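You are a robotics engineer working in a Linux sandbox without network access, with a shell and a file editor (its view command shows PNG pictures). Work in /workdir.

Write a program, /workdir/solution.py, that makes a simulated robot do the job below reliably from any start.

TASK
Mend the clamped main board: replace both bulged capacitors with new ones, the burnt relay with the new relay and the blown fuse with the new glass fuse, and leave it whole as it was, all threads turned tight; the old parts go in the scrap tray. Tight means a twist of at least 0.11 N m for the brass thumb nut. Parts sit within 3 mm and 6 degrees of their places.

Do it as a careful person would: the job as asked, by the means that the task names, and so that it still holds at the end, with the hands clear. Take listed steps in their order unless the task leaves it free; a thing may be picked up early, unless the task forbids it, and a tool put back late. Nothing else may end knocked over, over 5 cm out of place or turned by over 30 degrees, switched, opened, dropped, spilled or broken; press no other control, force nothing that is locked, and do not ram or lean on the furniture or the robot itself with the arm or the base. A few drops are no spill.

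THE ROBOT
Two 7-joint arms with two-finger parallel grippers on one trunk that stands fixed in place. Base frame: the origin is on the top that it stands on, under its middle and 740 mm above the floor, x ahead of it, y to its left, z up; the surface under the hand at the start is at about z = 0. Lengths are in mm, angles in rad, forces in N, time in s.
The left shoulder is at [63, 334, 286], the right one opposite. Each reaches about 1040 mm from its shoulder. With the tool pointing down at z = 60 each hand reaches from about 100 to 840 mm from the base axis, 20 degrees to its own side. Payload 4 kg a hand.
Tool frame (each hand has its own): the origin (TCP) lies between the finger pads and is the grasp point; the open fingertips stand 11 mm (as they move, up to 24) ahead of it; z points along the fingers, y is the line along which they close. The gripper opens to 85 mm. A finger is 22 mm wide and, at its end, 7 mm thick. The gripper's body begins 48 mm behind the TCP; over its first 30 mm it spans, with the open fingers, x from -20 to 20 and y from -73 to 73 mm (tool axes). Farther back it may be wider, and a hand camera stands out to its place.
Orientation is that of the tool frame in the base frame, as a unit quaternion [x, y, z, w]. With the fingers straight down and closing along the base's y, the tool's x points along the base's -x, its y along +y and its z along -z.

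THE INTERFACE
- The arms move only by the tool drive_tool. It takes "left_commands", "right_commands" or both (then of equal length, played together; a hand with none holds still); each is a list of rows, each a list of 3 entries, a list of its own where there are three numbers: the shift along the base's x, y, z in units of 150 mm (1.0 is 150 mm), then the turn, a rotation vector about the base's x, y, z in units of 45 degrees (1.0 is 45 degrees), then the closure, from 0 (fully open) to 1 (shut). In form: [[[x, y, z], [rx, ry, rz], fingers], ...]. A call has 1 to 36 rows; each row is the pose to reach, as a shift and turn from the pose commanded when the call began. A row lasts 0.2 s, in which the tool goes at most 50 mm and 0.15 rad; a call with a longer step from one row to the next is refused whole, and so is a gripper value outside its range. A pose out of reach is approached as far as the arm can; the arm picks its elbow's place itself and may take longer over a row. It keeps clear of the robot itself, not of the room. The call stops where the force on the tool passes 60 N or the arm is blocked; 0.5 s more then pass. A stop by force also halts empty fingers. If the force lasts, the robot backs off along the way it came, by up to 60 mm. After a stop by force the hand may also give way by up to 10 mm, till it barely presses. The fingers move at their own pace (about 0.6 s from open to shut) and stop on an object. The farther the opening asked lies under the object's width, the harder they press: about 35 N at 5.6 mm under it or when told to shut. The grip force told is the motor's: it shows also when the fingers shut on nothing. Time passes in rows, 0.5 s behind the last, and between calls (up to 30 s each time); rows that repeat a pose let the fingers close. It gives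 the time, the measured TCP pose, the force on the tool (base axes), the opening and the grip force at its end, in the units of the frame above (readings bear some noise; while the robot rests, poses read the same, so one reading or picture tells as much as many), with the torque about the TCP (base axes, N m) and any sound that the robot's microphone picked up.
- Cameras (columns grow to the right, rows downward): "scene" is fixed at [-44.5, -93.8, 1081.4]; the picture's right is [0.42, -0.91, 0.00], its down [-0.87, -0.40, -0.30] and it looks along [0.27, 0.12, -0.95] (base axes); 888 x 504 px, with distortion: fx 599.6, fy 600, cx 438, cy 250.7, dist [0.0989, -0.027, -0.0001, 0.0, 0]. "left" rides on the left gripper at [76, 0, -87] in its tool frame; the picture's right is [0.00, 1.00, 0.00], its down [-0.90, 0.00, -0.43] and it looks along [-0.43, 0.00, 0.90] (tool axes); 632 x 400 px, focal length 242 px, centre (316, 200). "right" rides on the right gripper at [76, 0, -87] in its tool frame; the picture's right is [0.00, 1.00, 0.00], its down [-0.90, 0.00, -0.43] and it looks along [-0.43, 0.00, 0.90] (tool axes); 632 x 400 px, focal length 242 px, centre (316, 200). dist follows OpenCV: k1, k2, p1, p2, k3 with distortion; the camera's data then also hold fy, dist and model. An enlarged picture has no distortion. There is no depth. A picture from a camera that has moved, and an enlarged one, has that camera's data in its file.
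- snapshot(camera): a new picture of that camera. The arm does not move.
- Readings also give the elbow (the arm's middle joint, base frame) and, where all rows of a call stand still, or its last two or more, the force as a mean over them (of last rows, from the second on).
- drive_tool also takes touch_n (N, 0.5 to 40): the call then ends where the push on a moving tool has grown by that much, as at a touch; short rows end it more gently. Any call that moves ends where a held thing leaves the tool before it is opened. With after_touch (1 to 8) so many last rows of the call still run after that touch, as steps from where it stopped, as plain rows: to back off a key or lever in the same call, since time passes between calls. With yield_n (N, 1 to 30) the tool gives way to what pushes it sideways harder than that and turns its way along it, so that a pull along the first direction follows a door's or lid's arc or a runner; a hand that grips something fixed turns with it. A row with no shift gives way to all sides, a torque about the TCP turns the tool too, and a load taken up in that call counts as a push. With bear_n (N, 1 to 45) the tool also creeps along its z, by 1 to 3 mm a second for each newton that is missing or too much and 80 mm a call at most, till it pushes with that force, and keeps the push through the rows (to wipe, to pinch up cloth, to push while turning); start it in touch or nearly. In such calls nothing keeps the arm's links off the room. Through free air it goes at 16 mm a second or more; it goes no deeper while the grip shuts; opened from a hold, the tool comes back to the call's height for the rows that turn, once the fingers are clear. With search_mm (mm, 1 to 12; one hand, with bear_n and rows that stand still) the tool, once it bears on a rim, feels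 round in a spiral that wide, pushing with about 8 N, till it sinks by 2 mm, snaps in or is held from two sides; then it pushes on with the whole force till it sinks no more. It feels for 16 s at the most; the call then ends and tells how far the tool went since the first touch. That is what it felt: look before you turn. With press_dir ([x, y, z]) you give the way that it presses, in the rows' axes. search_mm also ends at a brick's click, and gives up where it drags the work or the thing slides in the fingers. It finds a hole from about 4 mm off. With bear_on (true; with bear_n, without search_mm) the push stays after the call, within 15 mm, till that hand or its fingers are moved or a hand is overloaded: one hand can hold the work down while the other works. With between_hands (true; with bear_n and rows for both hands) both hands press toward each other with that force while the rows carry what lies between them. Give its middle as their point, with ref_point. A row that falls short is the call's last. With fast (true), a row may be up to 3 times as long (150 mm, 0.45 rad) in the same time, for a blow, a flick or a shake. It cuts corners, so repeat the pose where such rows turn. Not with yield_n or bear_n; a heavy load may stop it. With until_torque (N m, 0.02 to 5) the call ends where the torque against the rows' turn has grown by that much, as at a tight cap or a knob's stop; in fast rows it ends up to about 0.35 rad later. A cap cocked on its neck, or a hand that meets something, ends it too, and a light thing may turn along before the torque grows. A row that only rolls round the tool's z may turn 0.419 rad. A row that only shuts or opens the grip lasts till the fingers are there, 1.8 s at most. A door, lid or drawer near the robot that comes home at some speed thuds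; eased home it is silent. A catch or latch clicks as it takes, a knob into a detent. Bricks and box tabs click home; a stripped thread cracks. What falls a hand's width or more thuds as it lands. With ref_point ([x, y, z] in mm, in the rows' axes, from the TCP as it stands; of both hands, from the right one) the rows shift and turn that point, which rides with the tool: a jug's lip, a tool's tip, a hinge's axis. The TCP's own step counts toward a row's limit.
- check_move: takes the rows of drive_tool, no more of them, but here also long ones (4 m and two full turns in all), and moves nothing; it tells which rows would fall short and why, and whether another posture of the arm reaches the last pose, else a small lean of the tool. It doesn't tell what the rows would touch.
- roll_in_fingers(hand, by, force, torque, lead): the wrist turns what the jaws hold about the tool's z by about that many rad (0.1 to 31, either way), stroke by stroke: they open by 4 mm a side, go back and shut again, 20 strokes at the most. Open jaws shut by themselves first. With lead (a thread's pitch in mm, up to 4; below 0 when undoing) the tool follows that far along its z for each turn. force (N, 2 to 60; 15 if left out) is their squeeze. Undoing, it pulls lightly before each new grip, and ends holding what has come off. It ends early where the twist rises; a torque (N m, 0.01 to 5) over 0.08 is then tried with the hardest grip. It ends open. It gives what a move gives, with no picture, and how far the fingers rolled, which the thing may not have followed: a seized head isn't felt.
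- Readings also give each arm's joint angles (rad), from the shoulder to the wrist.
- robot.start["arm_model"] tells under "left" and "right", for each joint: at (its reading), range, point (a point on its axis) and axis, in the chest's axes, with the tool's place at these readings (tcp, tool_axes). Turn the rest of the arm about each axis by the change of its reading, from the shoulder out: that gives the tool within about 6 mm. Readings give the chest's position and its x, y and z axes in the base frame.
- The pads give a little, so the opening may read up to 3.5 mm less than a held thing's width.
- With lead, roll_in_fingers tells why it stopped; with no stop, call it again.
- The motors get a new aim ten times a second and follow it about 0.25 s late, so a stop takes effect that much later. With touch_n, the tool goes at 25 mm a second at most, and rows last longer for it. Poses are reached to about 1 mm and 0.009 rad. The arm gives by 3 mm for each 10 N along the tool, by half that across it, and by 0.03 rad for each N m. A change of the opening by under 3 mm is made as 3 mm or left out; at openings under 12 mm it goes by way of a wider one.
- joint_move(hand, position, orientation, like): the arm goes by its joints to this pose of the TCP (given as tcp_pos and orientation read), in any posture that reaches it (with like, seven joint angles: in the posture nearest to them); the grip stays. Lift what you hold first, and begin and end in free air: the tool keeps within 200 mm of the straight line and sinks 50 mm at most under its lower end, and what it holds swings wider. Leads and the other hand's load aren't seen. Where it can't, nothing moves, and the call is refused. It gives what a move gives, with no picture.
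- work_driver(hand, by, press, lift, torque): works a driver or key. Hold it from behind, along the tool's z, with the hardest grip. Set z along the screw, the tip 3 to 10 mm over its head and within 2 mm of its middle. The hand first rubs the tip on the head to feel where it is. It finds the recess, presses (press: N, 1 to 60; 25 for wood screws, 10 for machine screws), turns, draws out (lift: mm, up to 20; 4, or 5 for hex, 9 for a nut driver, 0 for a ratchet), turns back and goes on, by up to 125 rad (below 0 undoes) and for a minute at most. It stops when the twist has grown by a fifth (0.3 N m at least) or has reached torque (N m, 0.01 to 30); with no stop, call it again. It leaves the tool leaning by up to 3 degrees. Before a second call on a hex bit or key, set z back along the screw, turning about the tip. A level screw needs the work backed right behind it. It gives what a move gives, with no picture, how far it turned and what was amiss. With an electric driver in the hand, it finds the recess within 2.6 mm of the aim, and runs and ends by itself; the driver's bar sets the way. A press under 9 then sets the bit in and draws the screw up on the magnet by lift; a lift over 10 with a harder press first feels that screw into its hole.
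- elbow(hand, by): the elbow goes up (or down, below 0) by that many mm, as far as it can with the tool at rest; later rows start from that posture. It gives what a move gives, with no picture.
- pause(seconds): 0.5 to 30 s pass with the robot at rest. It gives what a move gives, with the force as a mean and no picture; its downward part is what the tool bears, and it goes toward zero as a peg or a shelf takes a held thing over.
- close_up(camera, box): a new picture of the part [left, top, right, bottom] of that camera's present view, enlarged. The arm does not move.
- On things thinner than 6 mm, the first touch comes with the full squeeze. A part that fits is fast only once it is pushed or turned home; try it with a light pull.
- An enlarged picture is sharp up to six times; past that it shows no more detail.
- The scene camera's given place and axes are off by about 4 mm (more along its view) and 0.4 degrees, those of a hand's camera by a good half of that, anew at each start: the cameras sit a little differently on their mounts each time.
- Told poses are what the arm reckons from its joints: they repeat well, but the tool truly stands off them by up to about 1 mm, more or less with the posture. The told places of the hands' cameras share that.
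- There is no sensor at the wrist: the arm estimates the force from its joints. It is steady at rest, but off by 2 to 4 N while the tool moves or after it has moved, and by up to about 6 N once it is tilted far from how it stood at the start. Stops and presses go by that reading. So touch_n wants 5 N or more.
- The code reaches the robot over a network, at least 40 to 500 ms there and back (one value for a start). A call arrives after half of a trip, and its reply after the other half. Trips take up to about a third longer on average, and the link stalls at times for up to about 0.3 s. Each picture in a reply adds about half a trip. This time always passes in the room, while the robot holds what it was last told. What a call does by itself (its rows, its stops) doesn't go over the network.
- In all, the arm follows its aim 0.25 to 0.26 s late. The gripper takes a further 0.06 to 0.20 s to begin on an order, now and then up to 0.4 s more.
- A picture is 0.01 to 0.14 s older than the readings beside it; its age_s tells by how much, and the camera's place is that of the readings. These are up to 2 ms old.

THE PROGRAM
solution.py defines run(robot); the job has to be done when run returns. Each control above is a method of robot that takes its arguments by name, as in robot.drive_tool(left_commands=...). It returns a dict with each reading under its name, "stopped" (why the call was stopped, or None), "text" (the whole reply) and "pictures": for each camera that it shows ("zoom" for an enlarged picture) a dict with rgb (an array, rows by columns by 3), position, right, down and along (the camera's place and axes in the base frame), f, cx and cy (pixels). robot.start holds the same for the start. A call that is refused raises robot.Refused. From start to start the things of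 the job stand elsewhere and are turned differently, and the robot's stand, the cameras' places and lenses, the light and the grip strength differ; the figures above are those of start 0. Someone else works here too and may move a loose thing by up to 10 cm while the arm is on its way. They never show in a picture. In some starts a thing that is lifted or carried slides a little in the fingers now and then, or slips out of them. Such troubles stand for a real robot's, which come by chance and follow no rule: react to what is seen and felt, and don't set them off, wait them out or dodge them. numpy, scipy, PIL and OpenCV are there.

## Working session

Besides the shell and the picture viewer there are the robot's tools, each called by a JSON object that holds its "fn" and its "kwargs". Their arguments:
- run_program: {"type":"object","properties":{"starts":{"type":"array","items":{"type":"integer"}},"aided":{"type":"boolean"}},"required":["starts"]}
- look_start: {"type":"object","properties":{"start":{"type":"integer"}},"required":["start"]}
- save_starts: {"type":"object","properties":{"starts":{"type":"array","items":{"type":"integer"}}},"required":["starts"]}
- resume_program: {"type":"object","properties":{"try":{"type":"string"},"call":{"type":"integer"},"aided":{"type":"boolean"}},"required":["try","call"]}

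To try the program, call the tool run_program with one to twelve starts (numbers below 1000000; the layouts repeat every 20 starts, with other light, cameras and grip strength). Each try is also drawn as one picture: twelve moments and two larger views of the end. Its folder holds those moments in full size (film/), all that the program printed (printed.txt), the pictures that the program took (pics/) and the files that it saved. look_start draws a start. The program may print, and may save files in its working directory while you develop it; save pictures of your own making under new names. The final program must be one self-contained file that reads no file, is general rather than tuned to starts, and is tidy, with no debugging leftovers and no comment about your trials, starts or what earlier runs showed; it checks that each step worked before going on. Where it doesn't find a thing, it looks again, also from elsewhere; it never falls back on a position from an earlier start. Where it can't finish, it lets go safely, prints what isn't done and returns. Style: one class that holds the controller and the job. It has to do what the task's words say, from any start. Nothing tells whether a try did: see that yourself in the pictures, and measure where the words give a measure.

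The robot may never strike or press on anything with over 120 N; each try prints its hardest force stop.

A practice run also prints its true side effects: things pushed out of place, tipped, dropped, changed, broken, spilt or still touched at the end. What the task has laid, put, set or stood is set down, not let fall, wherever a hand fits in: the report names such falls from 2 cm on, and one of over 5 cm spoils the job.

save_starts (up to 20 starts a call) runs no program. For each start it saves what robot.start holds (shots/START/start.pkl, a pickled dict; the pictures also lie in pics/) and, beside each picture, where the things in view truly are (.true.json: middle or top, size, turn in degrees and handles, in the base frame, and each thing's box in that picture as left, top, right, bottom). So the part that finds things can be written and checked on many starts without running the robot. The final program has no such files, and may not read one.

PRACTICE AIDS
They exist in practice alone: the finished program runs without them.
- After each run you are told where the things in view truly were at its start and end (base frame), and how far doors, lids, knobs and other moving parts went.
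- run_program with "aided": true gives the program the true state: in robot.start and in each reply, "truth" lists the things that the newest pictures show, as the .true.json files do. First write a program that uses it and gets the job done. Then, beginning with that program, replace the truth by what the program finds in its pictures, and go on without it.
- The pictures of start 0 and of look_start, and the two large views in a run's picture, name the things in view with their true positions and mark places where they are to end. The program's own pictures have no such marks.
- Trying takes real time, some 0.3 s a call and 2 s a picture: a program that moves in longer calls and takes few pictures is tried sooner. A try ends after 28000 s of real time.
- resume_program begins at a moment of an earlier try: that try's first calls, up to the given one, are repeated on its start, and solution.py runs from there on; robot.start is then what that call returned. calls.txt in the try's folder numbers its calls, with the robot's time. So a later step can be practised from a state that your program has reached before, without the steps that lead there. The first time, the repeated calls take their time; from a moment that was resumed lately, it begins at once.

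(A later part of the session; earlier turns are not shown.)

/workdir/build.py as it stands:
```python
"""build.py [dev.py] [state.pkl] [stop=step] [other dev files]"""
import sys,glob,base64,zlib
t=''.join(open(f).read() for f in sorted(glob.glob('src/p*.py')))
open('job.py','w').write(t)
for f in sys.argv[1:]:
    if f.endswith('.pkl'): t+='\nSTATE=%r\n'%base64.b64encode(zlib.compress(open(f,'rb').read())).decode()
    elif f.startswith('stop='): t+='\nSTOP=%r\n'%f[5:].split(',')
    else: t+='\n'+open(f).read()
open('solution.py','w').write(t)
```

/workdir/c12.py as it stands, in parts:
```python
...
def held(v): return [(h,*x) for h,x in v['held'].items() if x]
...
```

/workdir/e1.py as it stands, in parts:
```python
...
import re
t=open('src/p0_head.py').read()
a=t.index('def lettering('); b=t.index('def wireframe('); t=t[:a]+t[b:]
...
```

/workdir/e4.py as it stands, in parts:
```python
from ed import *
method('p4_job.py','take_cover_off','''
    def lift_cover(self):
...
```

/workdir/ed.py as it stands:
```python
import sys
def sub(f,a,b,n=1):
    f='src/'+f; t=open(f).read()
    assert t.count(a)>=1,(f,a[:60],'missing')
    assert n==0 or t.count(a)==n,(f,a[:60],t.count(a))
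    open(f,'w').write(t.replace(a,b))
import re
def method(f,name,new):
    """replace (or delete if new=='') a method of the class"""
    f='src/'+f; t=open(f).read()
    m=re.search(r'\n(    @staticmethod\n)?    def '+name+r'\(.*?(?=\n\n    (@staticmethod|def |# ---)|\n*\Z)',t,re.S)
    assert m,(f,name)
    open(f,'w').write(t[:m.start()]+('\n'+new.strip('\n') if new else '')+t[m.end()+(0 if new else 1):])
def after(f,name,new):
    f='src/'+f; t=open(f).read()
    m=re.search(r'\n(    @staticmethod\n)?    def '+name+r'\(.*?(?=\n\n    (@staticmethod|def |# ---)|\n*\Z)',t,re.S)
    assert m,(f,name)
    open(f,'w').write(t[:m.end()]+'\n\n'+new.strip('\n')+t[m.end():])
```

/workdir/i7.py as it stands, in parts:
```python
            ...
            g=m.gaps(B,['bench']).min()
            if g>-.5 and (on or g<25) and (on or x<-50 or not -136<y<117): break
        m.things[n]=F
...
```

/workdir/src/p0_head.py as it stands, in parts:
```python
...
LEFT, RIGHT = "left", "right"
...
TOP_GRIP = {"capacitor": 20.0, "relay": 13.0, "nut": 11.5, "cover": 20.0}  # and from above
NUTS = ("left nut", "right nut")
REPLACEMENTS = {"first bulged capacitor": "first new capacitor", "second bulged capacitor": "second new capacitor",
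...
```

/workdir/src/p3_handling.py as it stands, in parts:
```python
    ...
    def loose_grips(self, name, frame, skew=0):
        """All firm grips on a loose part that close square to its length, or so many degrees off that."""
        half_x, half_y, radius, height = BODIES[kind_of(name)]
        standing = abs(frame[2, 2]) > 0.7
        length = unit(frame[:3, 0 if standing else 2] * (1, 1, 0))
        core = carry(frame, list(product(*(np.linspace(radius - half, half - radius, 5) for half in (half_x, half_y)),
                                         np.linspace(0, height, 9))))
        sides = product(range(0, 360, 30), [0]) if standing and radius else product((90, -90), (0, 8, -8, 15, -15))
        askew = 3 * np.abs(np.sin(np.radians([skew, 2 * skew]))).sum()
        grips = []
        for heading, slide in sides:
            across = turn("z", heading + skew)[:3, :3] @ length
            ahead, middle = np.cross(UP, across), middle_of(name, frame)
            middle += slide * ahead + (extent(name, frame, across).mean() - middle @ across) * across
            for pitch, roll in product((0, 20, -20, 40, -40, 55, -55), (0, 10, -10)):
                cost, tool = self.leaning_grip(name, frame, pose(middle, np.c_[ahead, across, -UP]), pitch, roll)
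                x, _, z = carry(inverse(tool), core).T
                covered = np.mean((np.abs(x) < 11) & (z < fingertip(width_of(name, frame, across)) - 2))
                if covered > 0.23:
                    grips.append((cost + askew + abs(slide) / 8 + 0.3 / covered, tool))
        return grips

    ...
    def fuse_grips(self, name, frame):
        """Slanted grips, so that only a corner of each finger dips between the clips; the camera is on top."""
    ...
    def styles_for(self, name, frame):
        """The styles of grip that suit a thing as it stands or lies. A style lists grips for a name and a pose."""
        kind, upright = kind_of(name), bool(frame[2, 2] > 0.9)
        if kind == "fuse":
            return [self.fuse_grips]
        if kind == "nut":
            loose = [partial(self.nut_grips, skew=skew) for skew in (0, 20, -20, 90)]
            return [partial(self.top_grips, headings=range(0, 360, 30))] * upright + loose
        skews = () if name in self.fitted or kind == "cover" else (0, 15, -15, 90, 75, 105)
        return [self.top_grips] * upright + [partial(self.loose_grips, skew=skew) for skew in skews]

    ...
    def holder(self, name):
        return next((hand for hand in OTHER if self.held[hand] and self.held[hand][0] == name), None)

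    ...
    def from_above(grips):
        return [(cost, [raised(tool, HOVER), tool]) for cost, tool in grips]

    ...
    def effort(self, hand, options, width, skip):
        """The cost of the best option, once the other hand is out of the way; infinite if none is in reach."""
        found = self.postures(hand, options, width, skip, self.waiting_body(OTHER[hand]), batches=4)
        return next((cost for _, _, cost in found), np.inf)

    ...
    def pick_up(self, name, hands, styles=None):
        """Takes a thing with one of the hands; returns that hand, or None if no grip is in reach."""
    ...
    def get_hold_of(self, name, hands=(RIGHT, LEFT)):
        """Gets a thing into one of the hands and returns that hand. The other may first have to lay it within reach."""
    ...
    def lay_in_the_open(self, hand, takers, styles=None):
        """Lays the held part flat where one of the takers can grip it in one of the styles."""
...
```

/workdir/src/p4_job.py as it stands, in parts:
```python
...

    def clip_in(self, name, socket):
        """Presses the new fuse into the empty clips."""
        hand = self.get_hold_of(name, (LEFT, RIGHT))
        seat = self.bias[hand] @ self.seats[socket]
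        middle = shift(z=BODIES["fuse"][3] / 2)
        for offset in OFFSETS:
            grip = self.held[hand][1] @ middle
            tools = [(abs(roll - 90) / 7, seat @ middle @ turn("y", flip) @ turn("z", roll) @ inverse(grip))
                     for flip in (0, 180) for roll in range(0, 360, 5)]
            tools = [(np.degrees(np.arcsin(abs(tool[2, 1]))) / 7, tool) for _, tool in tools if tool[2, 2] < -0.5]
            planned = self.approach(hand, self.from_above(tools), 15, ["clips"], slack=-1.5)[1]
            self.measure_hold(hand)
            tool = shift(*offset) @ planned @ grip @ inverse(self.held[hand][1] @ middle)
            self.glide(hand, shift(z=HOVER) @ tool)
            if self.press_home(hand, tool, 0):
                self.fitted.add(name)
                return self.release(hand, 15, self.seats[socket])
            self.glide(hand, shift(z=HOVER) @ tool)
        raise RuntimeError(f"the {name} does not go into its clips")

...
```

```bash
cd /workdir; export OMP_NUM_THREADS=1; PYTHONPATH=. python3 - <<'E'
from ed import *
sub('p3_handling.py','''        sides = product(range(0, 360, 30), [0]) if standing and radius else product((90, -90), (0, 8, -8, 15, -15))
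''','''        sides = product(range(0, 360, 30), (0, 8)) if standing and radius else product((90, -90), SLIDES)
''')
sub('p3_handling.py','if covered > 0.23:','if covered > 0.2:')
sub('p0_head.py','''NUTS = (''','''SLIDES = (0, 7, -7, 10, -10, 13, -13, 16, -16)  # how far off its middle a loose part may be gripped
NUTS = (''')
sub('p3_handling.py','''        if kind == "fuse":
            return [self.fuse_grips]
''','')
sub('p3_handling.py','''        return [self.top_grips] * upright + [partial(self.loose_grips, skew=skew) for skew in skews]''',
'''        usual = [self.fuse_grips] if kind == "fuse" else [self.top_grips] * upright
        return usual + [partial(self.loose_grips, skew=skew) for skew in skews]''')
sub('p4_job.py','''    def clip_in(self, name, socket):
        """Presses the new fuse into the empty clips."""
        hand = self.get_hold_of(name, (LEFT, RIGHT))
''','''    def fetch_fuse(self, name, socket):
        """Gets the new fuse, held at a slant, into a hand that can bring it to the clips; returns that hand."""
        options = self.from_above(self.fuse_grips(name, self.seats[socket]))
        hands = [hand for hand in (LEFT, RIGHT) if self.effort(hand, options, 15, ["clips"]) < np.inf] or [LEFT, RIGHT]
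        for _ in range(3):
            hand = self.holder(name) or self.pick_up(name, hands, [self.fuse_grips]) or self.get_hold_of(name)
            if hand in hands and 0.5 < abs(self.held[hand][1][2, 2]) < 0.85:
                return hand
            self.lay_in_the_open(hand, hands, [self.fuse_grips])
        raise RuntimeError(f"no hand gets the {name} at a slant")

    def clip_in(self, name, socket):
        """Presses the new fuse into the empty clips."""
        hand = self.fetch_fuse(name, socket)
''')
E
python3 build.py; sed -i 's/+36\*on/+35.6*on/; s/g>-.5 and/g>-.9 and/' i7.py; python3 i7.py 1 409 419 > o1.txt & python3 i7.py 2 413 415 > o2.txt; wait; cat o1.txt o2.txt
```

```text
409 fuse  -45 -163 axis [-0. -1.  0.] gap -1
409 fuse  -85 -25 axis [-1.  -0.3  0. ] gap 8
409 nut  -41 126 axis [0.5 0.9 0. ] gap 10
409 relay  -62 -4 axis [0. 0. 1.] gap 1
409 fuse  -77 -34 axis [ 0.5 -0.9  0. ] gap 8
419 relay  -61 -76 axis [0. 0. 1.] gap 1
{('capacitor', False): '26/26', ('capacitor', True): '4/4', ('fuse', False): '18/21', ('fuse', True): '9/9', ('nut', False): '22/23', ('nut', True): '7/7', ('relay', False): '24/26', ('relay', True): '4/4'} 240.26599287986755
413 fuse on 12 70 axis [ 0.9 -0.5  0. ] gap -0
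413 fuse on 18 33 axis [-0.8  0.7  0. ] gap -0
413 nut  -69 -66 axis [-0.6  0.8  0. ] gap 9
413 fuse  -64 80 axis [-0.8  0.6  0. ] gap 21
413 fuse  -59 0 axis [-0. -1.  0.] gap 0
415 fuse  -83 -125 axis [-0.6  0.8  0. ] gap 17
415 fuse  -58 -131 axis [-1.   0.2  0. ] gap 6
415 nut  -78 -113 axis [0.5 0.9 0. ] gap 10
415 nut  -36 132 axis [-0.9  0.4  0. ] gap 8
415 fuse  -51 148 axis [1.  0.1 0. ] gap 16
{('capacitor', False): '25/25', ('capacitor', True): '5/5', ('fuse', False): '14/19', ('fuse', True): '9/11', ('nut', False): '19/22', ('nut', True): '8/8', ('relay', False): '25/25', ('relay', True): '5/5'} 269.02331042289734
```

```bash
cd /workdir && ls && wc -l src/*.py && cat build.py && cat dev.py
```

```text
base.py
build.py
c1.py
c10.py
c11.py
c12.py
c13.py
c14.py
c15.py
c16.py
c2.py
c3.py
c4.py
c5.py
c6.py
c7.py
c8.py
c9.py
d1.py
d2.py
d3.py
d4.py
d5.py
dbg.py
dev.py
e1.py
e2.py
e3.py
e4.py
e5.py
e6.py
e7.py
e8.py
ed.py
eng.py
fake.py
flag.py
g1.py
g2.py
g3.py
g4.py
g5.py
g6.py
g7.py
h1.py
i1.py
i2.py
i3.py
i4.py
i5.py
i6.py
i7.py
job.py
kin.py
lay.py
layouts.py
lg.py
mont.py
o1.txt
o2.txt
ortho.py
pics
pr.py
runs
shots
solution.py
src
src_old4
src_old6
src_old7
src_old8
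st.py
start0
summ.py
summ2.py
t1.py
t2.py
t3.py
v
vw.py
   361 src/p0_head.py
   452 src/p1_motion.py
   418 src/p2_vision.py
   269 src/p2x_finding.py
   398 src/p3_handling.py
   392 src/p4_job.py
  2290 total
"""build.py [dev.py] [state.pkl] [stop=step] [other dev files]"""
import sys,glob,base64,zlib
t=''.join(open(f).read() for f in sorted(glob.glob('src/p*.py')))
open('job.py','w').write(t)
for f in sys.argv[1:]:
    if f.endswith('.pkl'): t+='\nSTATE=%r\n'%base64.b64encode(zlib.compress(open(f,'rb').read())).decode()
    elif f.startswith('stop='): t+='\nSTOP=%r\n'%f[5:].split(',')
    else: t+='\n'+open(f).read()
open('solution.py','w').write(t)

import contextlib, io, json, pickle, time, base64, zlib, traceback, sys
class Dev(Mender):
    halted=False; tag='x'; done=(); calls=0; npic=0
    def __init__(s,robot,state=None):
        s.t0=time.time(); s.logf=open('log.txt','w'); s.results=[]
        if state is None: super().__init__(robot)
        else:
            s.__dict__.update(state); s.done=list(s.results); s.results=[]
            class R:
                start=state['start']; Refused=robot.Refused
                def __getattr__(_,k): return getattr(robot,k)
            for p in R.start['pictures'].values(): p['rgb']=np.zeros(p['rgb'],np.uint8)
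            s.robot=R()
    def log(s,*a):
        with np.printoptions(precision=2,suppress=True,linewidth=250):
            print(f"[{s.calls} t={s.now['t']:.0f} r={time.time()-s.t0:.0f}]",*a,file=s.logf,flush=True)
    def where(s,n=3):
        f=sys._getframe(2); o=[]
        while f:
            c=f.f_code.co_name
            if c not in('call','play','drive','move_by','glide','swing','travel','look','enlarge','keep','attempt','mend','run','<genexpr>','<listcomp>','wrap') and 'solution' in f.f_code.co_filename+'solution' and hasattr(Mender,c): o.append(c)
            f=f.f_back
        return o[:n]
    def call(s,control,**k):
        try: r=super().call(control,**k)
        except s.robot.Refused as e: s.log('REFUSED',control,e); raise
        s.calls+=1
        ex=[l for l in r['text'].split('\n') if l and not l.startswith(('t:','left','right','chest','truth'))]
        if control not in('snapshot','close_up'):
            h=k.get('hand') or ('left' if 'left_commands' in k else 'right')
            n=len(k.get(h+'_commands',[]))
            s.log('  ',control[:1],h[0],n,'/'.join(s.where(2)),np.array(r[h+'_tcp_pos']),'F',np.array(r[h+'_wrist_force']),'Tz',r[h+'_wrist_torque'][2],'op',r[h+'_opening'],('STOP '+r['stopped'][:150]) if r['stopped'] else '',*[e[:300] for e in ex if not e.startswith('stopped')])
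        return r
    def keep(s,view):
        if view is None: return None
        s.npic+=1; n=f"v{s.npic:03d}_{(s.where(1)+['x'])[0]}_{s.tag}".replace(' ','_')
        cv2.imwrite(n+'.png',view['rgb'][...,::-1])
        d={k:v for k,v in view.items() if k in('camera','told','dist','pose','focal','centre')}
        d.update(tool={h:s.tool(h) for h in OTHER},opening={h:s.opening(h) for h in OTHER},joints={h:s.joints(h) for h in OTHER},held=dict(s.held),things=dict(s.things),board=s.board,truth=s.now.get('truth'),seats=s.seats,bias=s.bias)
        pickle.dump(d,open(n+'.pkl','wb')); s.log('pic',n); return view
    def look(s,c): return s.keep(super().look(c))
    def enlarge(s,*a,**k): return s.keep(super().enlarge(*a,**k))
    def save(s):
        d={k:v for k,v in s.__dict__.items() if k not in('robot','logf','t0','done')}
        d['now']={k:v for k,v in s.now.items() if k!='pictures'}
        d['start']={**s.robot.start,'pictures':{c:{**p,'rgb':p['rgb'].shape} for c,p in s.robot.start['pictures'].items()}}
        pickle.dump(d,open(f'state_{s.calls}.pkl','wb'))
    def attempt(s,step,*a):
        if len(s.results)<len(s.done): s.results.append(s.done[len(s.results)]); return s.results[-1]
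        if s.halted: return False
        s.save(); s.tag=str(a[0]) if a else step.__name__; s.log('STEP',step.__name__,*a)
        if step.__name__ in STOP: s.halted=True; return False
        def wrap(*a):
            try: return step(*a)
            except Exception as e: s.log('TROUBLE',repr(e),'/'.join(f.name for f in traceback.extract_tb(e.__traceback__)[1:])); raise
        with contextlib.redirect_stdout(io.StringIO()) as o: r=super().attempt(wrap,*a)
        tr=o.getvalue().splitlines()
        if tr: print(step.__name__,s.tag[:12],len(tr),'|'.join(dict.fromkeys(x[9:60] for x in tr))[:150])
        s.results.append(r); return r
    def back_off(s): super().back_off(); s.save()
    def search(s,n):
        super().search(n); F=s.things[n]; s.log('FOUND',n,middle_of(n,F),'z',F[:3,2],'x',F[:3,0])
    def best_pose(s,v,k,m): r=super().best_pose(v,k,m); s.log('best',k,len(v),m,round(r[1],2)); return r
    def locate(s,v,n,*a,**k): r=super().locate(v,n,*a,**k); s.share=round(float(r[1]),2); return r
    share=0
    def delta(s,n,a,b): return middle_of(n,b)-middle_of(n,a),np.degrees(difference(a,b)[1])
    def measure_hold(s,h):
        n,g=s.held[h]; super().measure_hold(h); G=s.held[h][1]; s.log('hold',n,'mid',middle_of(n,G),'d',*s.delta(n,g,G),s.share)
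    def glance(s,h,n):
        a=s.things[n]
        try: super().glance(h,n)
        finally: s.log('glance',n,*s.delta(n,a,s.things[n]),s.share)
    def sight_in_hand(s,l,f,n): r=super().sight_in_hand(l,f,n); s.log('sight',n,*s.delta(n,f,r),s.share); return r
    def shows_stripe(s,n): r=super().shows_stripe(n); s.log('stripe',r,s.share); return r
    def tray_spots(s,h): r=super().tray_spots(h); s.log('tray',s.things['tray'][:3,3],s.share); return r
    def find_holes(s,h,k,seat): r=super().find_holes(h,k,seat); s.log('holes',r[:3,3],r[:3,3]-seat[:3,3]); return r
STOP=(); STATE=None
def run(robot):
    s=Dev(robot,STATE and pickle.loads(zlib.decompress(base64.b64decode(STATE))))
    try:
        with contextlib.redirect_stdout(io.StringIO()) as o: s.mend()
    except Exception: traceback.print_exc(limit=-3); s.save()
    print('\n'.join(l[:190 if l[:3]!='Not' else 60] for l in o.getvalue().splitlines()))
    print('calls',s.calls,'t',s.now['t'],'real',round(time.time()-s.t0))
```

```bash
cd /workdir && cat src/p0_head.py src/p1_motion.py
```

```text
"""Mend the clamped main board with two arms and their hand cameras.

Lengths are in mm, forces in N. A pose is a 4 x 4 matrix in the base frame.
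The board's frame lies on the bench under the middle of the shield cover, with y along the cover.
A part's frame lies in the middle of its underside, with z up and its stripe or triangle toward -x.
"""
from functools import partial
from itertools import islice, product

import cv2
import numpy as np
from scipy.optimize import least_squares
from scipy.spatial import ConvexHull
from scipy.spatial.transform import Rotation

LEFT, RIGHT = "left", "right"
OTHER = {LEFT: RIGHT, RIGHT: LEFT}
ACROSS, UP = np.eye(3)[1:]  # in a tool's frame the fingers close along the first
DOWN = np.diag([-1.0, 1.0, -1.0, 1.0])
RESTING = (0.1, 0.0, 1.55, 0.0, 1.49)  # joints 2 to 6 of an arm that waits
FAR = 40.0  # gaps wider than this all count the same

# The board's drawing, in the board's frame.
BOARD_TOP = 35.5
COVER_TOP = 83.3
STUD_TOP = 90.0
STUDS = (89.0, -89.0)
CAPACITOR_SOCKETS = (54.0, 18.0, -18.0)
RELAY_SOCKET = -54.0
FUSE_SEAT = (-49.0, 0.0, 46.0)
SPARE_FUSE = (-84.0, 0.0, 31.0)  # in the foam's frame
FUSE_RINGS = (0.1, 6.35, 25.65, 31.9)  # where its caps begin and end
THREAD_PITCH = 0.8
THREAD_LENGTH = 25.0  # rad: a nut needs more than this to come off its stud, or to get down to the cover
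TIGHT = 0.2  # N m
COLLAR = (6.75, 4.0)  # radius and height of the nut's foot
COVER_LIFT, COVER_SLIDE = 13.0, 210.0  # the cover's ends are open, so just over the studs it can slide off

# Half extents along x and y, corner radius and height of each part's body.
BODIES = {
    "capacitor": (11.0, 11.0, 11.0, 40.0),
    "relay": (14.0, 7.0, 0.0, 26.0),
    "fuse": (3.15, 3.15, 3.15, 32.0),
    "nut": (9.2, 9.2, 9.2, 14.0),
    "cover": (26.0, 102.0, 0.0, 47.5),
    "tray": (75.0, 60.0, 12.0, 28.0),
    "foam": (108.5, 26.5, 0.0, 20.0),
}
PINS = {"capacitor": ((-5, 0), (5, 0)), "relay": ((-8, -4), (-8, 4), (8, 0))}
HOLES = {"capacitor": (3.0, 3.0), "relay": (4.6, 2.4)}
PIN_LENGTH = 6.0
DISC = (9.0, 40.3)  # radius and height of the metal top of a capacitor
FOOT_GRIP = {"capacitor": 14.0, "relay": 10.0}  # how much of a body the fingers cover from below
TOP_GRIP = {"capacitor": 20.0, "relay": 13.0, "nut": 11.5, "cover": 20.0}  # and from above
SLIDES = (0, 7, -7, 10, -10, 13, -13, 16, -16)  # how far off its middle a loose part may be gripped
NUTS = ("left nut", "right nut")
REPLACEMENTS = {"first bulged capacitor": "first new capacitor", "second bulged capacitor": "second new capacitor",
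                "burnt relay": "new relay", "blown fuse": "new fuse"}
HOVER = 55.0
SEEN, GLIMPSED = 0.26, 0.15  # the share of its edges that a thing has to show in the open, and between the fingers
OFFSETS = np.array([(0, 0, 0), (0, 0, 0), (0, 1, 0), (0, -1, 0), (1, 0, 0), (-1, 0, 0), (1, 1, 0), (-1, -1, 0), (1, -1, 0),
                    (-1, 1, 0)], float)  # tried in turn where a part misses its place
DOT_PITCH = np.array([6.667, 6.643])  # of the 6 x 21 dots on the cover

# Each colour's hue among log(red / green) and log(blue / green), the hue's spread, the saturations where the colour
# begins and is full, and the share of these that glare takes away.
COLOURS = {"board": (-43, 0, 0.08, 0.25, 0), "foam": (17, 0, 0.1, 0.2, 0), "tray": (-1, 0, 0.35, 0.6, 0.3),
           "capacitor": (110, 0, 0.16, 0.34, 0), "relay": (-75, 8, 0.2, 0.45, 0.55), "nut": (-76, 3, 0.12, 0.34, 0.3)}

# The board seen from above: colour, height, then x from, x to, y from, y to and weight of each patch.
BOARD_PATTERN = [
    ("board", 36, [(-85, 168, -132, 132, -1), (-65, 148, -112, 112, 1), (-30, 30, -104, 104, 0)]),
    ("board", 83, [(-45, 45, -100, 100, 1), (-26, 26, -100, 100, -2)]),
    ("nut", 95, [(-8, 8, 81, 97, 10), (-8, 8, -97, -81, 10)]),
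]

LEAFLET = (210.0, 298.0, 27.0)  # half its width, the length of its face and how far that leans back
LAMP = (90, 310, -610, -490, 765, 1200)
PLATE = (-64, 145, -136, 117, 27, 36)  # the board itself stands out over its clamp

# What stands fixed round the board: x from, x to, y from, y to, height.
FIXTURES = {
    "board": [(-20, 100, -136, 117, 36), (-20, 100, -144, -135, 40), (-20, 100, 116, 125, 40),
              (-20, 100, -162, 143, 7), (-11, -3, -156, 137, 10), (81, 89, -156, 137, 10), (-59, -48, -122, -90, 47),
              (36, 143, -130, 105, 40), (52, 143, -130, 105, 54)],
    "tall parts": [(68, 142, -122, 97, 98)],
    "clips": [(-56, -42, -18, -10, 50), (-56, -42, 10, 18, 50)],
    "walls": [(435, 900, -900, 1500, 2000), (-900, 900, -900, -610, 2000)],
    "next bench": [(-100, 435, 395, 700, 90), (225, 435, 375, 900, 275), (-300, 435, 640, 1500, 330)],
}


def pose(place=(0, 0, 0), axes=np.eye(3)):
    frame = np.eye(4)
    frame[:3, :3], frame[:3, 3] = axes, place
    return frame


def shift(x=0.0, y=0.0, z=0.0):
    return pose((x, y, z))


def turn(axis, degrees):
    frame = np.eye(4)
    i, j = {"x": (1, 2), "y": (2, 0), "z": (0, 1)}[axis]
    cos, sin = np.cos(np.radians(degrees)), np.sin(np.radians(degrees))
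    frame[i, i], frame[i, j], frame[j, i], frame[j, j] = cos, -sin, sin, cos
    return frame


def twist(six):
    """The pose (or stack of poses) that is shifted by three numbers and turned by three more."""
    six = np.asarray(six, float)
    frames = np.tile(np.eye(4), six.shape[:-1] + (1, 1))
    frames[..., :3, :3], frames[..., :3, 3] = Rotation.from_rotvec(six[..., 3:]).as_matrix(), six[..., :3]
    return frames


def inverse(frame):
    return np.linalg.inv(frame)


def carry(frame, points):
    """Points of a frame (or of a stack of frames) in the frame's parent."""
    return np.asarray(points, float) @ np.swapaxes(frame[..., :3, :3], -1, -2) + (
        frame[:3, 3] if frame.ndim == 2 else frame[..., None, :3, 3])


def difference(start, goal):
    """The shift and the rotation vector that lead from one pose (or stack of poses) to another."""
    rotation = goal[..., :3, :3] @ np.swapaxes(start[..., :3, :3], -1, -2)
    return goal[..., :3, 3] - start[..., :3, 3], Rotation.from_matrix(rotation).as_rotvec()


def norm(vectors):
    return np.linalg.norm(vectors, axis=-1)


def unit(vectors):
    return vectors / np.maximum(norm(vectors), 1e-9)[..., None]


def solid(frame, x0, x1, y0, y1, z0, z1, radius=0.0):
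    """A box in a frame, its upright edges rounded by the radius."""
    half = np.array([(x1 - x0) / 2 - radius, (y1 - y0) / 2 - radius, (z1 - z0) / 2])
    return frame @ shift((x0 + x1) / 2, (y0 + y1) / 2, (z0 + z1) / 2), half, radius


def raised(tool, height):
    """A tool's pose drawn back as nearly upward as it can be without sweeping a finger sideways."""
    return shift(*height * unit(UP - tool[2, 1] * tool[:3, 1])) @ tool


def fingertip(width):
    """How far the fingertips stand ahead of the TCP at this opening."""
    return 23.7 - 0.9 * (57.2 - np.sqrt(57.2 ** 2 - (width / 2 - 4.7) ** 2))


def sample(image, pixels):
    """An image's values at a grid of pixels; zero outside."""
    pixels = np.clip(pixels, -9, 9000).astype(np.float32)
    return cv2.remap(image, pixels[..., 0], pixels[..., 1], cv2.INTER_LINEAR)


def blur(image, radius):
    return cv2.GaussianBlur(image, (0, 0), radius)


def lattice(xs, ys, z=0.0):
    return np.stack(np.broadcast_arrays(np.asarray(xs, float)[:, None], ys, z), axis=-1)


def heading_of(frame):
    return np.degrees(np.arctan2(frame[1, 0], frame[0, 0]))


def kind_of(name):
    return name.split()[-1]


def has_colour(name):
    return kind_of(name) in COLOURS and name != "burnt relay"


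def middle_of(name, frame):
    return carry(frame, (0, 0, BODIES[kind_of(name)][3] / 2))


def corners_of(name, frame, spare=0.0):
    half_x, half_y, _, height = BODIES[kind_of(name)]
    return carry(frame, rings(half_x + spare, half_y + spare, 0, -spare, height + spare))


def extent(name, frame, direction, pins=True):
    """Where a part begins and ends along a direction."""
    middle, half = direction @ middle_of(name, frame), width_of(name, frame, direction) / 2
    tips = [direction @ carry(frame, (x, y, -PIN_LENGTH)) for x, y in PINS.get(kind_of(name), ()) if pins]
    return np.array([min([middle - half, *tips]), max([middle + half, *tips])])


def lowest(name, frame, pins=True):
    return extent(name, frame, UP, pins)[0]


def width_of(name, frame, direction):
    """How wide a part's body is along a direction."""
    half_x, half_y, radius, height = BODIES[kind_of(name)]
    x, y, z = np.abs(direction @ frame[:3, :3])
    return 2 * ((half_x - radius) * x + (half_y - radius) * y + radius * np.hypot(x, y)) + height * z


def squared(name, frame, direction):
    """A part turned about its middle by the least that lays a face, or its round side, square to a direction."""
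    half_x, _, radius, _ = BODIES[kind_of(name)]
    local = direction @ frame[:3, :3]
    if radius == half_x and abs(local[2]) < 0.75:
        normal = unit(local * (1, 1, 0))
    else:
        normal = np.sign(local) * (np.abs(local) == np.abs(local).max())
    rotation = Rotation.align_vectors([direction], [frame[:3, :3] @ normal])[0].as_matrix()
    middle = middle_of(name, frame)
    return pose(middle, rotation) @ shift(*-middle) @ frame


def rings(half_x, half_y, radius, *heights):
    """The corners of a rounded rectangle at some heights."""
    angles = np.radians(np.arange(5, 360, 10))
    around = np.c_[np.cos(angles), np.sin(angles)]
    ring = np.unique(np.sign(around) * (half_x - radius, half_y - radius) + radius * around, axis=0)
    return np.array([(*corner, z) for z in heights for corner in ring])


def hull_edges(corners, tinted=1):
    """The edges of a convex piece: both ends, the normals to the left and right, and how each edge shows."""
    hull, edges = ConvexHull(corners), []
    for face, (vertices, neighbours) in enumerate(zip(hull.simplices, hull.neighbors)):
        for opposite, neighbour in enumerate(neighbours):
            left, right = hull.equations[[face, neighbour], :3]
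            ends = corners[np.delete(vertices, opposite)]
            if neighbour > face and left @ right < 0.9999:
                start, end = ends if np.cross(left, right) @ (ends[1] - ends[0]) > 0 else ends[::-1]
                edges.append((*start, *end, *left, *right, 0.5 * (left @ right < 0.8), tinted, 0))
    return edges


def mark_edges(loops, surface, tinted=1):
    """The same for marks on a surface. Their outlines run with the thing's colour on the left."""
    edges = []
    for loop in loops:
        points, normals = surface(*np.transpose(loop).astype(float))
        edges += [(*start, *end, *normal, *normal, 1, 0, tinted)
                  for start, end, normal in zip(points, np.roll(points, -1, axis=0), normals)]
    return edges


def end_face(height, facing=1):
    return lambda x, y: (np.c_[x, facing * y, 0 * x + height], np.outer(1 + 0 * x, facing * UP))


def sleeve(radius):
    """A cylinder's side, by height and by arc from its -x side."""
    def surface(z, arc):
        normals = np.c_[-np.cos(arc / radius), np.sin(arc / radius), 0 * z]
        return radius * normals + np.outer(z, UP), normals
    return surface


def oblong(x0, x1, y0, y1, pieces=1):
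    return np.r_[np.linspace((x0, y0), (x0, y1), pieces + 1), np.linspace((x1, y1), (x1, y0), pieces + 1)]


def circle(radius, step=15):
    angles = np.radians(np.arange(0, 360, step))
    return radius * np.c_[np.cos(angles), -np.sin(angles)]


def patches(surface, us, vs, white):
    """Points of a surface, their normals and how much white print each has."""
    u, v, _ = lattice(us, vs).reshape(-1, 3).T
    return np.c_[(*surface(u, v), white(u, v))]


def wireframe(step, body, *details):
    """A thing's edges cut into short bits (middle, stride, and on as for an edge): the plain body's, then all."""
    bits = []
    for edges in (body, body + sum(details, [])):
        edges = np.array(edges)
        counts = np.ceil(norm(edges[:, 3:6] - edges[:, :3]) / step).astype(int)
        shares = np.concatenate([np.arange(count) + 0.5 for count in counts])[:, None]
        edges[:, 3:6] = (edges[:, 3:6] - edges[:, :3]) / counts[:, None]
        edges = np.repeat(edges, counts, axis=0)
        edges[:, :3] += shares * edges[:, 3:6]
        bits.append(edges.astype(np.float32))
    return bits


WIREFRAMES = {
    "capacitor": wireframe(
        2, hull_edges(np.vstack([rings(11, 11, 11, 0.6, 39.4), rings(10.4, 10.4, 10.4, 0, 40)])),
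        *(hull_edges(rings(0.6, 0.6, 0.6, -5.7, -0.2)[::5] + (x, y, 0), 0) for x, y in PINS["capacitor"]),
        mark_edges([circle(DISC[0])], end_face(DISC[1])),
        mark_edges([oblong(-7, 7, -0.25, 0.25), oblong(-0.25, 0.25, -7, 7)], end_face(DISC[1]), 0),
        mark_edges([oblong(0.8, 39.2, -6.3, 6.3, 5)], sleeve(11))),
    "relay": wireframe(
        2, hull_edges(rings(13.8, 6.8, 0, 0.2, 25.8)),
        *(hull_edges(rings(1.6, 0.5, 0, -5.4, -0.2) + (x, y, 0), 0) for x, y in PINS["relay"]),
        mark_edges([[(-11, 0), (-4.8, 4.1), (-4.8, -4.1)]], end_face(26))),
    "nut": wireframe(
        2, hull_edges(rings(9.25, 9.25, 9.25, COLLAR[1], 14)), hull_edges(rings(*[COLLAR[0]] * 3, 0, COLLAR[1] - 0.2), 0),
        mark_edges([circle(2.8, 30)], end_face(14), 0), mark_edges([circle(2.8, 30)], end_face(0, -1), 0)),
    "fuse": wireframe(2, hull_edges(rings(3, 3, 3, 0, 32), 0)),
    "tray": wireframe(6, hull_edges(rings(75, 60, 12, 0, 28))),
    "foam": wireframe(6, hull_edges(rings(108.5, 26.5, 0, 0, 20))),
}
SLEEVE = patches(sleeve(11), np.arange(7, 34, 3), np.arange(-34, 35), lambda _, arc: np.interp(
    np.abs(arc), (0, 2, 5.5, 7, 15.5, 17, 19.4, 21), (0.6, 1, 1, 0, 0, 0.45, 0.45, 0)))  # the stripe and the rating

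# The ways that each plain body can rest, and the turns about its middle that change little but its details.
RESTS = {"capacitor": (0, 90), "relay": (0, 90), "nut": (0, 90, 180), "fuse": (90,), "tray": (0,), "foam": (0,)}
LIKENESSES = {
    "capacitor": [turn("x", tilt) @ turn("z", roll) for tilt in (0, 180) for roll in range(0, 360, 3)],
    "relay": [turn("y", tilt) @ turn("z", roll) for tilt in range(0, 360, 90) for roll in (0, 180)],
    "nut": [np.eye(4), shift(z=COLLAR[1]) @ turn("x", 180)],
}


class NoWay(RuntimeError):
    """No collision-free way was found, and nothing has been touched."""


class Mender:
    def __init__(self, robot):
        self.robot = robot
        self.now = dict(robot.start)
        self.random = np.random.default_rng(0)
        self.arms = {hand: self.read_arm(hand) for hand in OTHER}
        self.aim = {hand: self.tool(hand) for hand in OTHER}
        self.closure = {hand: 0.0 for hand in OTHER}
        self.held = {hand: None for hand in OTHER}  # name, and pose in the tool's frame
        self.grip_width = {hand: 0.0 for hand in OTHER}
        self.mount = {hand: inverse(self.tool(hand)) @ self.told_camera(robot.start["pictures"][hand])
                      for hand in OTHER}
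        self.mount_error = {hand: np.eye(4) for hand in OTHER}
        self.cast = {camera: self.colour_cast(picture) for camera, picture in robot.start["pictures"].items()}
< truncated lines 345-541 >
..., y, z = (np.abs((centres[which] - frame[:3, 3]) @ frame[:3, :3]) - half).T
                flat = np.hypot(np.maximum(x, 0), np.maximum(y, 0)) + np.minimum(np.maximum(x, y), 0) - radius
                gap = np.hypot(np.maximum(flat, 0), np.maximum(z, 0)) + np.minimum(np.maximum(flat, z), 0)
                gaps[which] = np.minimum(gaps[which], gap - radii[which])
        for group in [] if others is None else np.array_split(others, 1 + len(others) // 14):
            first, last = (group[:, :3] - group[:, 3:]).min(axis=0), (group[:, :3] + group[:, 3:]).max(axis=0)
            which = near((first + last) / 2, (last - first) / 2)
            if len(which):
                gap = (norm(centres[which, None] - group[:, :3]) - group[:, 3]).min(axis=1)
                gaps[which] = np.minimum(gaps[which], gap - radii[which])
        return gaps.reshape(balls.shape[:-1])

    def arm_gaps(self, hand, joints, shape, others):
        """The gap of the arm's links to everything, the hand included, for a stack of postures."""
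        tools, points, _ = self.forward(hand, joints)
        links = self.arm_shape(points)
        outer = self.placed(shape[shape[:, 3] > 8.5], tools)
        inner = norm(outer[:, :, None, :3] - links[:, None, :8, :3]) - outer[:, :, None, 3] - links[:, None, :8, 3]
        return np.minimum(self.gaps(links[:, 5:], others=others).min(axis=1), inner.min(axis=(1, 2))), tools

    # ---------------------------------------------------------------- planning

    def rank(self, hand, options, width, skip, others, slack):
        """Of options (cost, poses): those in reach that leave the hand room, best first; all costs; all tracks."""
        if not options:
            return np.zeros(0, int), None, None
        shape = self.hand_shape(self.opening(hand) if width is None else width)
        tracks = self.fill_in(np.array([poses for _, poses in options]))
        room = self.gaps(self.placed(shape, tracks), skip, others)
        costs = np.array([cost for cost, _ in options], float)
        costs += 0.15 * np.maximum(0, 10 - room[:, :, shape[:, 3] > 6].min(axis=(1, 2)))
        room = room.min(axis=(1, 2))
        costs += np.maximum(0, 2.2 - room)
        if self.held[hand]:
            load = self.placed(self.load_shape(hand), tracks[:, 0])
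            room = np.minimum(room, self.gaps(load, skip, others).min(axis=1))
        spans = norm(carry(tracks, [(0, 0, -309)])[:, :, 0] - self.arms[hand]["points"][1])
        usable = np.flatnonzero((room >= slack) & (spans.max(axis=1) < 730) & (spans.min(axis=1) > 250))
        return usable[np.argsort(costs[usable], kind="stable")], costs, tracks

    @staticmethod
    def strain(ease, gap):
        return 0.06 * np.maximum(0, 30 - gap) + 8 * np.maximum(0, 0.3 - ease)

    def postures(self, hand, options, width=None, skip=(), others=None, slack=0.5, batches=8):
        """For options (cost, poses), yields the index, first posture and whole cost of those that work, best first."""
        shape = self.hand_shape(self.opening(hand) if width is None else width)
        others = self.body(OTHER[hand]) if others is None else others
        usable, costs, tracks = self.rank(hand, options, width, skip, others, slack)
        low, high = self.arms[hand]["range"].T
        for first in range(0, min(len(usable), 10 * batches), 10):
            which = np.repeat(usable[first:first + 10], 24)
            seeds = self.random.uniform(low, high, (len(which), 7))
            seeds[:, 1] = np.abs(seeds[:, 1]) / 2
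            seeds[::3] = self.joints(hand) + self.random.normal(0, 0.5, (len(seeds[::3]), 7))
            seeds[::24] = self.joints(hand)
            joints, ease = self.converge(hand, seeds, tracks[which, 0], 40, inset=0.08)
            which, joints = which[ease > 0.08], joints[ease > 0.08]
            if not len(which):
                continue
            passed, ease = self.follow(hand, joints, tracks[which])
            gap = self.arm_gaps(hand, passed.reshape(-1, 7), shape, others)[0].reshape(len(which), -1).min(axis=1)
            travel = np.abs(joints - self.joints(hand)) * [1.5, 1.5, 1.2, 1.2, 0.8, 0.8, 0.4]
            wound = (passed[:, [0, -1]] ** 2 @ [0.05, 0.1, 0.15, 0, 0.15, 0, 0.12]).mean(axis=1)
            total = costs[which] + 0.3 * norm(travel) + wound + self.strain(ease, gap)
            for i in [i for i in np.argsort(total) if ease[i] > 0.08 and gap[i] > 0][:6]:
                yield which[i], passed[i, 0], total[i]

    def route(self, hand, goal):
        """Postures that lead from the present one to the goal without touching anything, or None."""
        start, others = self.joints(hand), self.body(OTHER[hand])
        shape = np.vstack([self.hand_shape(self.opening(hand)), self.load_shape(hand)])
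        ends = np.array([start, goal])

        def room(joints):
            gap, tools = self.arm_gaps(hand, joints, shape, others)
            return np.minimum(gap, self.gaps(self.placed(shape, tools), others=others).min(axis=1))

        spare = room(ends) - 1

        def free(a, b):
            stride = np.abs(b - a) @ [700, 700, 500, 500, 300, 300, 110]
            joints = np.linspace(a, b, int(stride / 24) + 3)
            wanted = np.minimum(14, (spare + 25 * norm(joints[:, None] - ends)).min(axis=1))
            return all((room(joints[part]) >= wanted[part]).all() for part in (slice(2, None, 5), slice(None)))

        if free(start, goal):
            return [goal]
        tools = self.forward(hand, ends)[0]
        for rise in (40, 90, 160, 260):
            higher = tools.copy()
            higher[:, 2, 3] = np.maximum(tools[:, 2, 3], tools[:, 2, 3].min() + rise)
            path = [start, *self.converge(hand, ends, higher, 15, inset=0.05)[0], goal]
            if all(free(a, b) for a, b in zip(path, path[1:])):
                return self.shortened(path, free)
        path = self.grow_trees(hand, start, goal, free)
        return path and self.shortened(path, free)

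    def grow_trees(self, hand, start, goal, free):
        """Grows random trees of postures from both ends till they meet."""
        low, high = self.arms[hand]["range"].T
        trees = ([[start]], [[goal]])

        def nearest(tree, joints):
            return tree[np.argmin([norm(branch[-1] - joints) for branch in tree])]

        for attempt in range(500):
            side = attempt % 2
            centre = start + (goal - start) * self.random.uniform()
            wish = np.clip(centre + self.random.normal(0, 0.3 + attempt / 400, 7), low + 0.2, high - 0.2)
            branch = nearest(trees[side], wish)
            tip = branch[-1] + (wish - branch[-1]) * min(1, self.random.uniform(0.2, 1) / norm(wish - branch[-1]))
            if free(branch[-1], tip):
                trees[side].append(branch + [tip])
                facing = nearest(trees[1 - side], tip)
                if free(tip, facing[-1]):
                    path = branch + [tip] + facing[::-1]
                    return path[::-1] if side else path
        return None

    @staticmethod
    def shortened(path, free):
        kept, at = [], 0
        while at < len(path) - 1:
            at = next(to for to in range(len(path) - 1, at, -1) if to == at + 1 or free(path[at], path[to]))
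            kept.append(path[at])
        return kept

    # ---------------------------------------------------------------- moving

    def swing(self, hand, goal, splits=2):
        """Goes straight in joint space, in pieces short enough for the tool to keep near a line."""
        start = self.joints(hand)
        tools = self.forward(hand, np.linspace(start, goal, 13))[0]
        places = tools[:, :3, 3]
        bulge = norm(places - np.linspace(places[0], places[-1], 13)).max()
        if bulge > 110 or places[:, 2].min() < min(places[0, 2], places[-1, 2]) - 30:
            return self.swing(hand, (start + goal) / 2, splits) and self.swing(hand, goal, splits)
        try:
            self.call("joint_move", hand=hand, position=places[-1].tolist(), like=goal.tolist(),
                      orientation=Rotation.from_matrix(tools[-1, :3, :3]).as_quat().tolist())
        except self.robot.Refused:
            if np.abs(goal - start).max() < 0.3:
                self.glide(hand, tools[-1])
                return True
            return splits > 0 and self.swing(hand, (start + goal) / 2, splits - 1) and self.swing(hand, goal, splits - 1)
        self.aim[hand] = self.tool(hand) if self.now["stopped"] else tools[-1]
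        self.check_hold(hand)
        if self.now["stopped"]:
            raise RuntimeError(f"the {hand} arm was held up: {self.now['stopped']}")
        return np.abs(self.joints(hand) - goal).max() < 0.25

    def travel(self, hand, goal):
        """Takes the arm to a posture along a free route; tells whether it got there."""
        for _ in range(2):
            if np.abs(goal - self.joints(hand)).max() < 0.004:
                return True
            path = self.route(hand, goal)
            if not path:
                break
            if all(self.swing(hand, joints) for joints in path):
                return True
        return False

    def convey(self, hand, options, width, skip, slack):
        """Carries a part to one of the options along straight lines, as low as is clear; returns its poses or None."""
        others, here = self.body(OTHER[hand]), self.aim[hand]
        shape = np.vstack([self.hand_shape(self.opening(hand)), self.load_shape(hand)])
        ranked = self.rank(hand, options, width, skip, others, slack)[0][:40]
        spare = self.gaps(self.placed(shape, here), others=others).min() - 1
        found = []
        for rise in (0, 15, 35, 60, 100, 150):
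            if not len(ranked) or len(found) > 3:
                break
            firsts = np.array([options[index][1][0] for index in ranked])
            ways = np.stack([np.broadcast_to(here, firsts.shape)] * 2 + [firsts] * 2, axis=1)
            ways[:, 1:3, 2, 3] += rise
            ways[:, 1, 2, 3] = np.maximum(ways[:, 1, 2, 3], ways[:, 2, 2, 3])
            if rise > 15:
                ways[:, 2, 2, 3] = np.maximum(ways[:, 2, 2, 3], ways[:, 1, 2, 3] - rise)
            tracks = self.fill_in(ways)
            room = self.gaps(self.placed(shape, tracks), others=others).min(axis=2)
            places = tracks[:, :, :3, 3]
            wanted = np.minimum(spare + 0.1 * norm(places - places[:, :1]),
                                room[:, -1:] - 1 + 0.1 * norm(places - places[:, -1:]))
            clear = np.flatnonzero((room >= np.minimum(wanted, 9)).all(axis=1))
            if not len(clear):
                continue
            ends = self.fill_in(np.array([options[index][1] for index in ranked[clear]]))
            passed, ease = self.follow(hand, np.tile(self.joints(hand), (len(clear), 1)),
                                       np.concatenate([tracks[clear], ends], axis=1))
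            gap = self.arm_gaps(hand, passed.reshape(-1, 7), shape, others)[0].reshape(len(clear), -1).min(axis=1)
            detours = rise / 40 + norm(difference(here, firsts)[1]) / 3
            found += [(options[ranked[i]][0] + detours[i] + self.strain(ease[k], gap[k]), ranked[i], ways[i])
                      for k, i in enumerate(clear) if ease[k] > 0.12 and gap[k] > 0]
        if not found:
            return None
        _, index, way = min(found, key=lambda each: each[0])
        for step in way[1:]:
            if self.apart(self.aim[hand], step) > 0.5:
                self.glide(hand, step)
        return options[index][1]

    def approach(self, hand, options, width=None, skip=(), slack=0.5):
        """Goes to the first pose of the best option whose poses can all be driven; returns that option's poses."""
        poses = self.convey(hand, options, width, skip, slack) if self.held[hand] else None
        if poses:
            return poses
        for tried, (index, joints, _) in enumerate(self.postures(hand, options, width, skip, slack=slack)):
            if self.travel(hand, joints):
                return options[index][1]
            if tried >= 5:
                break
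        raise NoWay(f"the {hand} hand has no free way")

    def play(self, hand, way, rotation, count, dwell=0, pivot=np.zeros(3), sway=0.0, **options):
        """Shifts the tool and turns it about a point (given from the TCP) evenly over so many rows, then dwells.

        Sway is a further shift for each row.
        """
        shares = np.minimum(np.arange(1, count + dwell + 1) / count, 1)[:, None]
        turns = Rotation.from_rotvec(rotation * shares)
        shifts = way * shares + pivot - turns.as_matrix() @ pivot + sway
        rows = [[(step / 150).tolist(), (rotation * share / (np.pi / 4)).tolist(), self.closure[hand]]
                for step, share in zip(shifts, shares)]
        self.call("drive_tool", **{hand + "_commands": rows}, **options)
        aim = self.aim[hand]
        self.aim[hand] = pose(aim[:3, 3] + shifts[-1], turns[-1].as_matrix() @ aim[:3, :3])
        if self.now["stopped"]:
            self.aim[hand] = self.tool(hand)
        self.check_hold(hand)

    def drive(self, hand, goal, pace=25.0, dwell=0, **options):
        """Goes straight to a pose, by at most pace mm a row."""
        way, rotation = difference(self.aim[hand], goal)
        count = int(np.clip(np.ceil(max(norm(way) / pace, norm(rotation) / 0.12)), 1, 36 - dwell))
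        self.play(hand, way, rotation, count, dwell, **options)

    def glide(self, hand, goal, pace=25.0):
        """Goes straight through free air and makes sure that the tool got there."""
        for _ in range(2):
            self.drive(hand, goal, pace)
            way, rotation = difference(self.tool(hand), goal)
            if self.now["stopped"]:
                break
            if norm(way) < 2.5 and norm(rotation) < 0.04:
                return
            self.aim[hand] = self.tool(hand)
        raise RuntimeError(f"the {hand} hand was held up: {self.now['stopped']}")

    def move_by(self, hand, x=0.0, y=0.0, z=0.0, pace=25.0, dwell=0, **options):
        self.drive(hand, shift(x, y, z) @ self.aim[hand], pace, dwell, **options)

    def set_fingers(self, hand, width):
        self.closure[hand] = float(np.clip(1 - width / 85, 0, 1))
        self.play(hand, np.zeros(3), np.zeros(3), 1)

    def check_hold(self, hand):
        if self.held[hand] and self.opening(hand) < self.grip_width[hand] - 3:
            name = self.let_go(hand)
            self.astray.add(name)
            raise RuntimeError(f"the {name} slipped out of the {hand} hand")

    def let_go(self, hand):
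        """Notes that the hand no longer has its part."""
        (name, grip), self.held[hand] = self.held[hand], None
        self.things[name] = self.tool(hand) @ grip
        return name

    @staticmethod
    def apart(first, second):
        way, rotation = difference(first, second)
        return norm(way) + 30 * norm(rotation)
```

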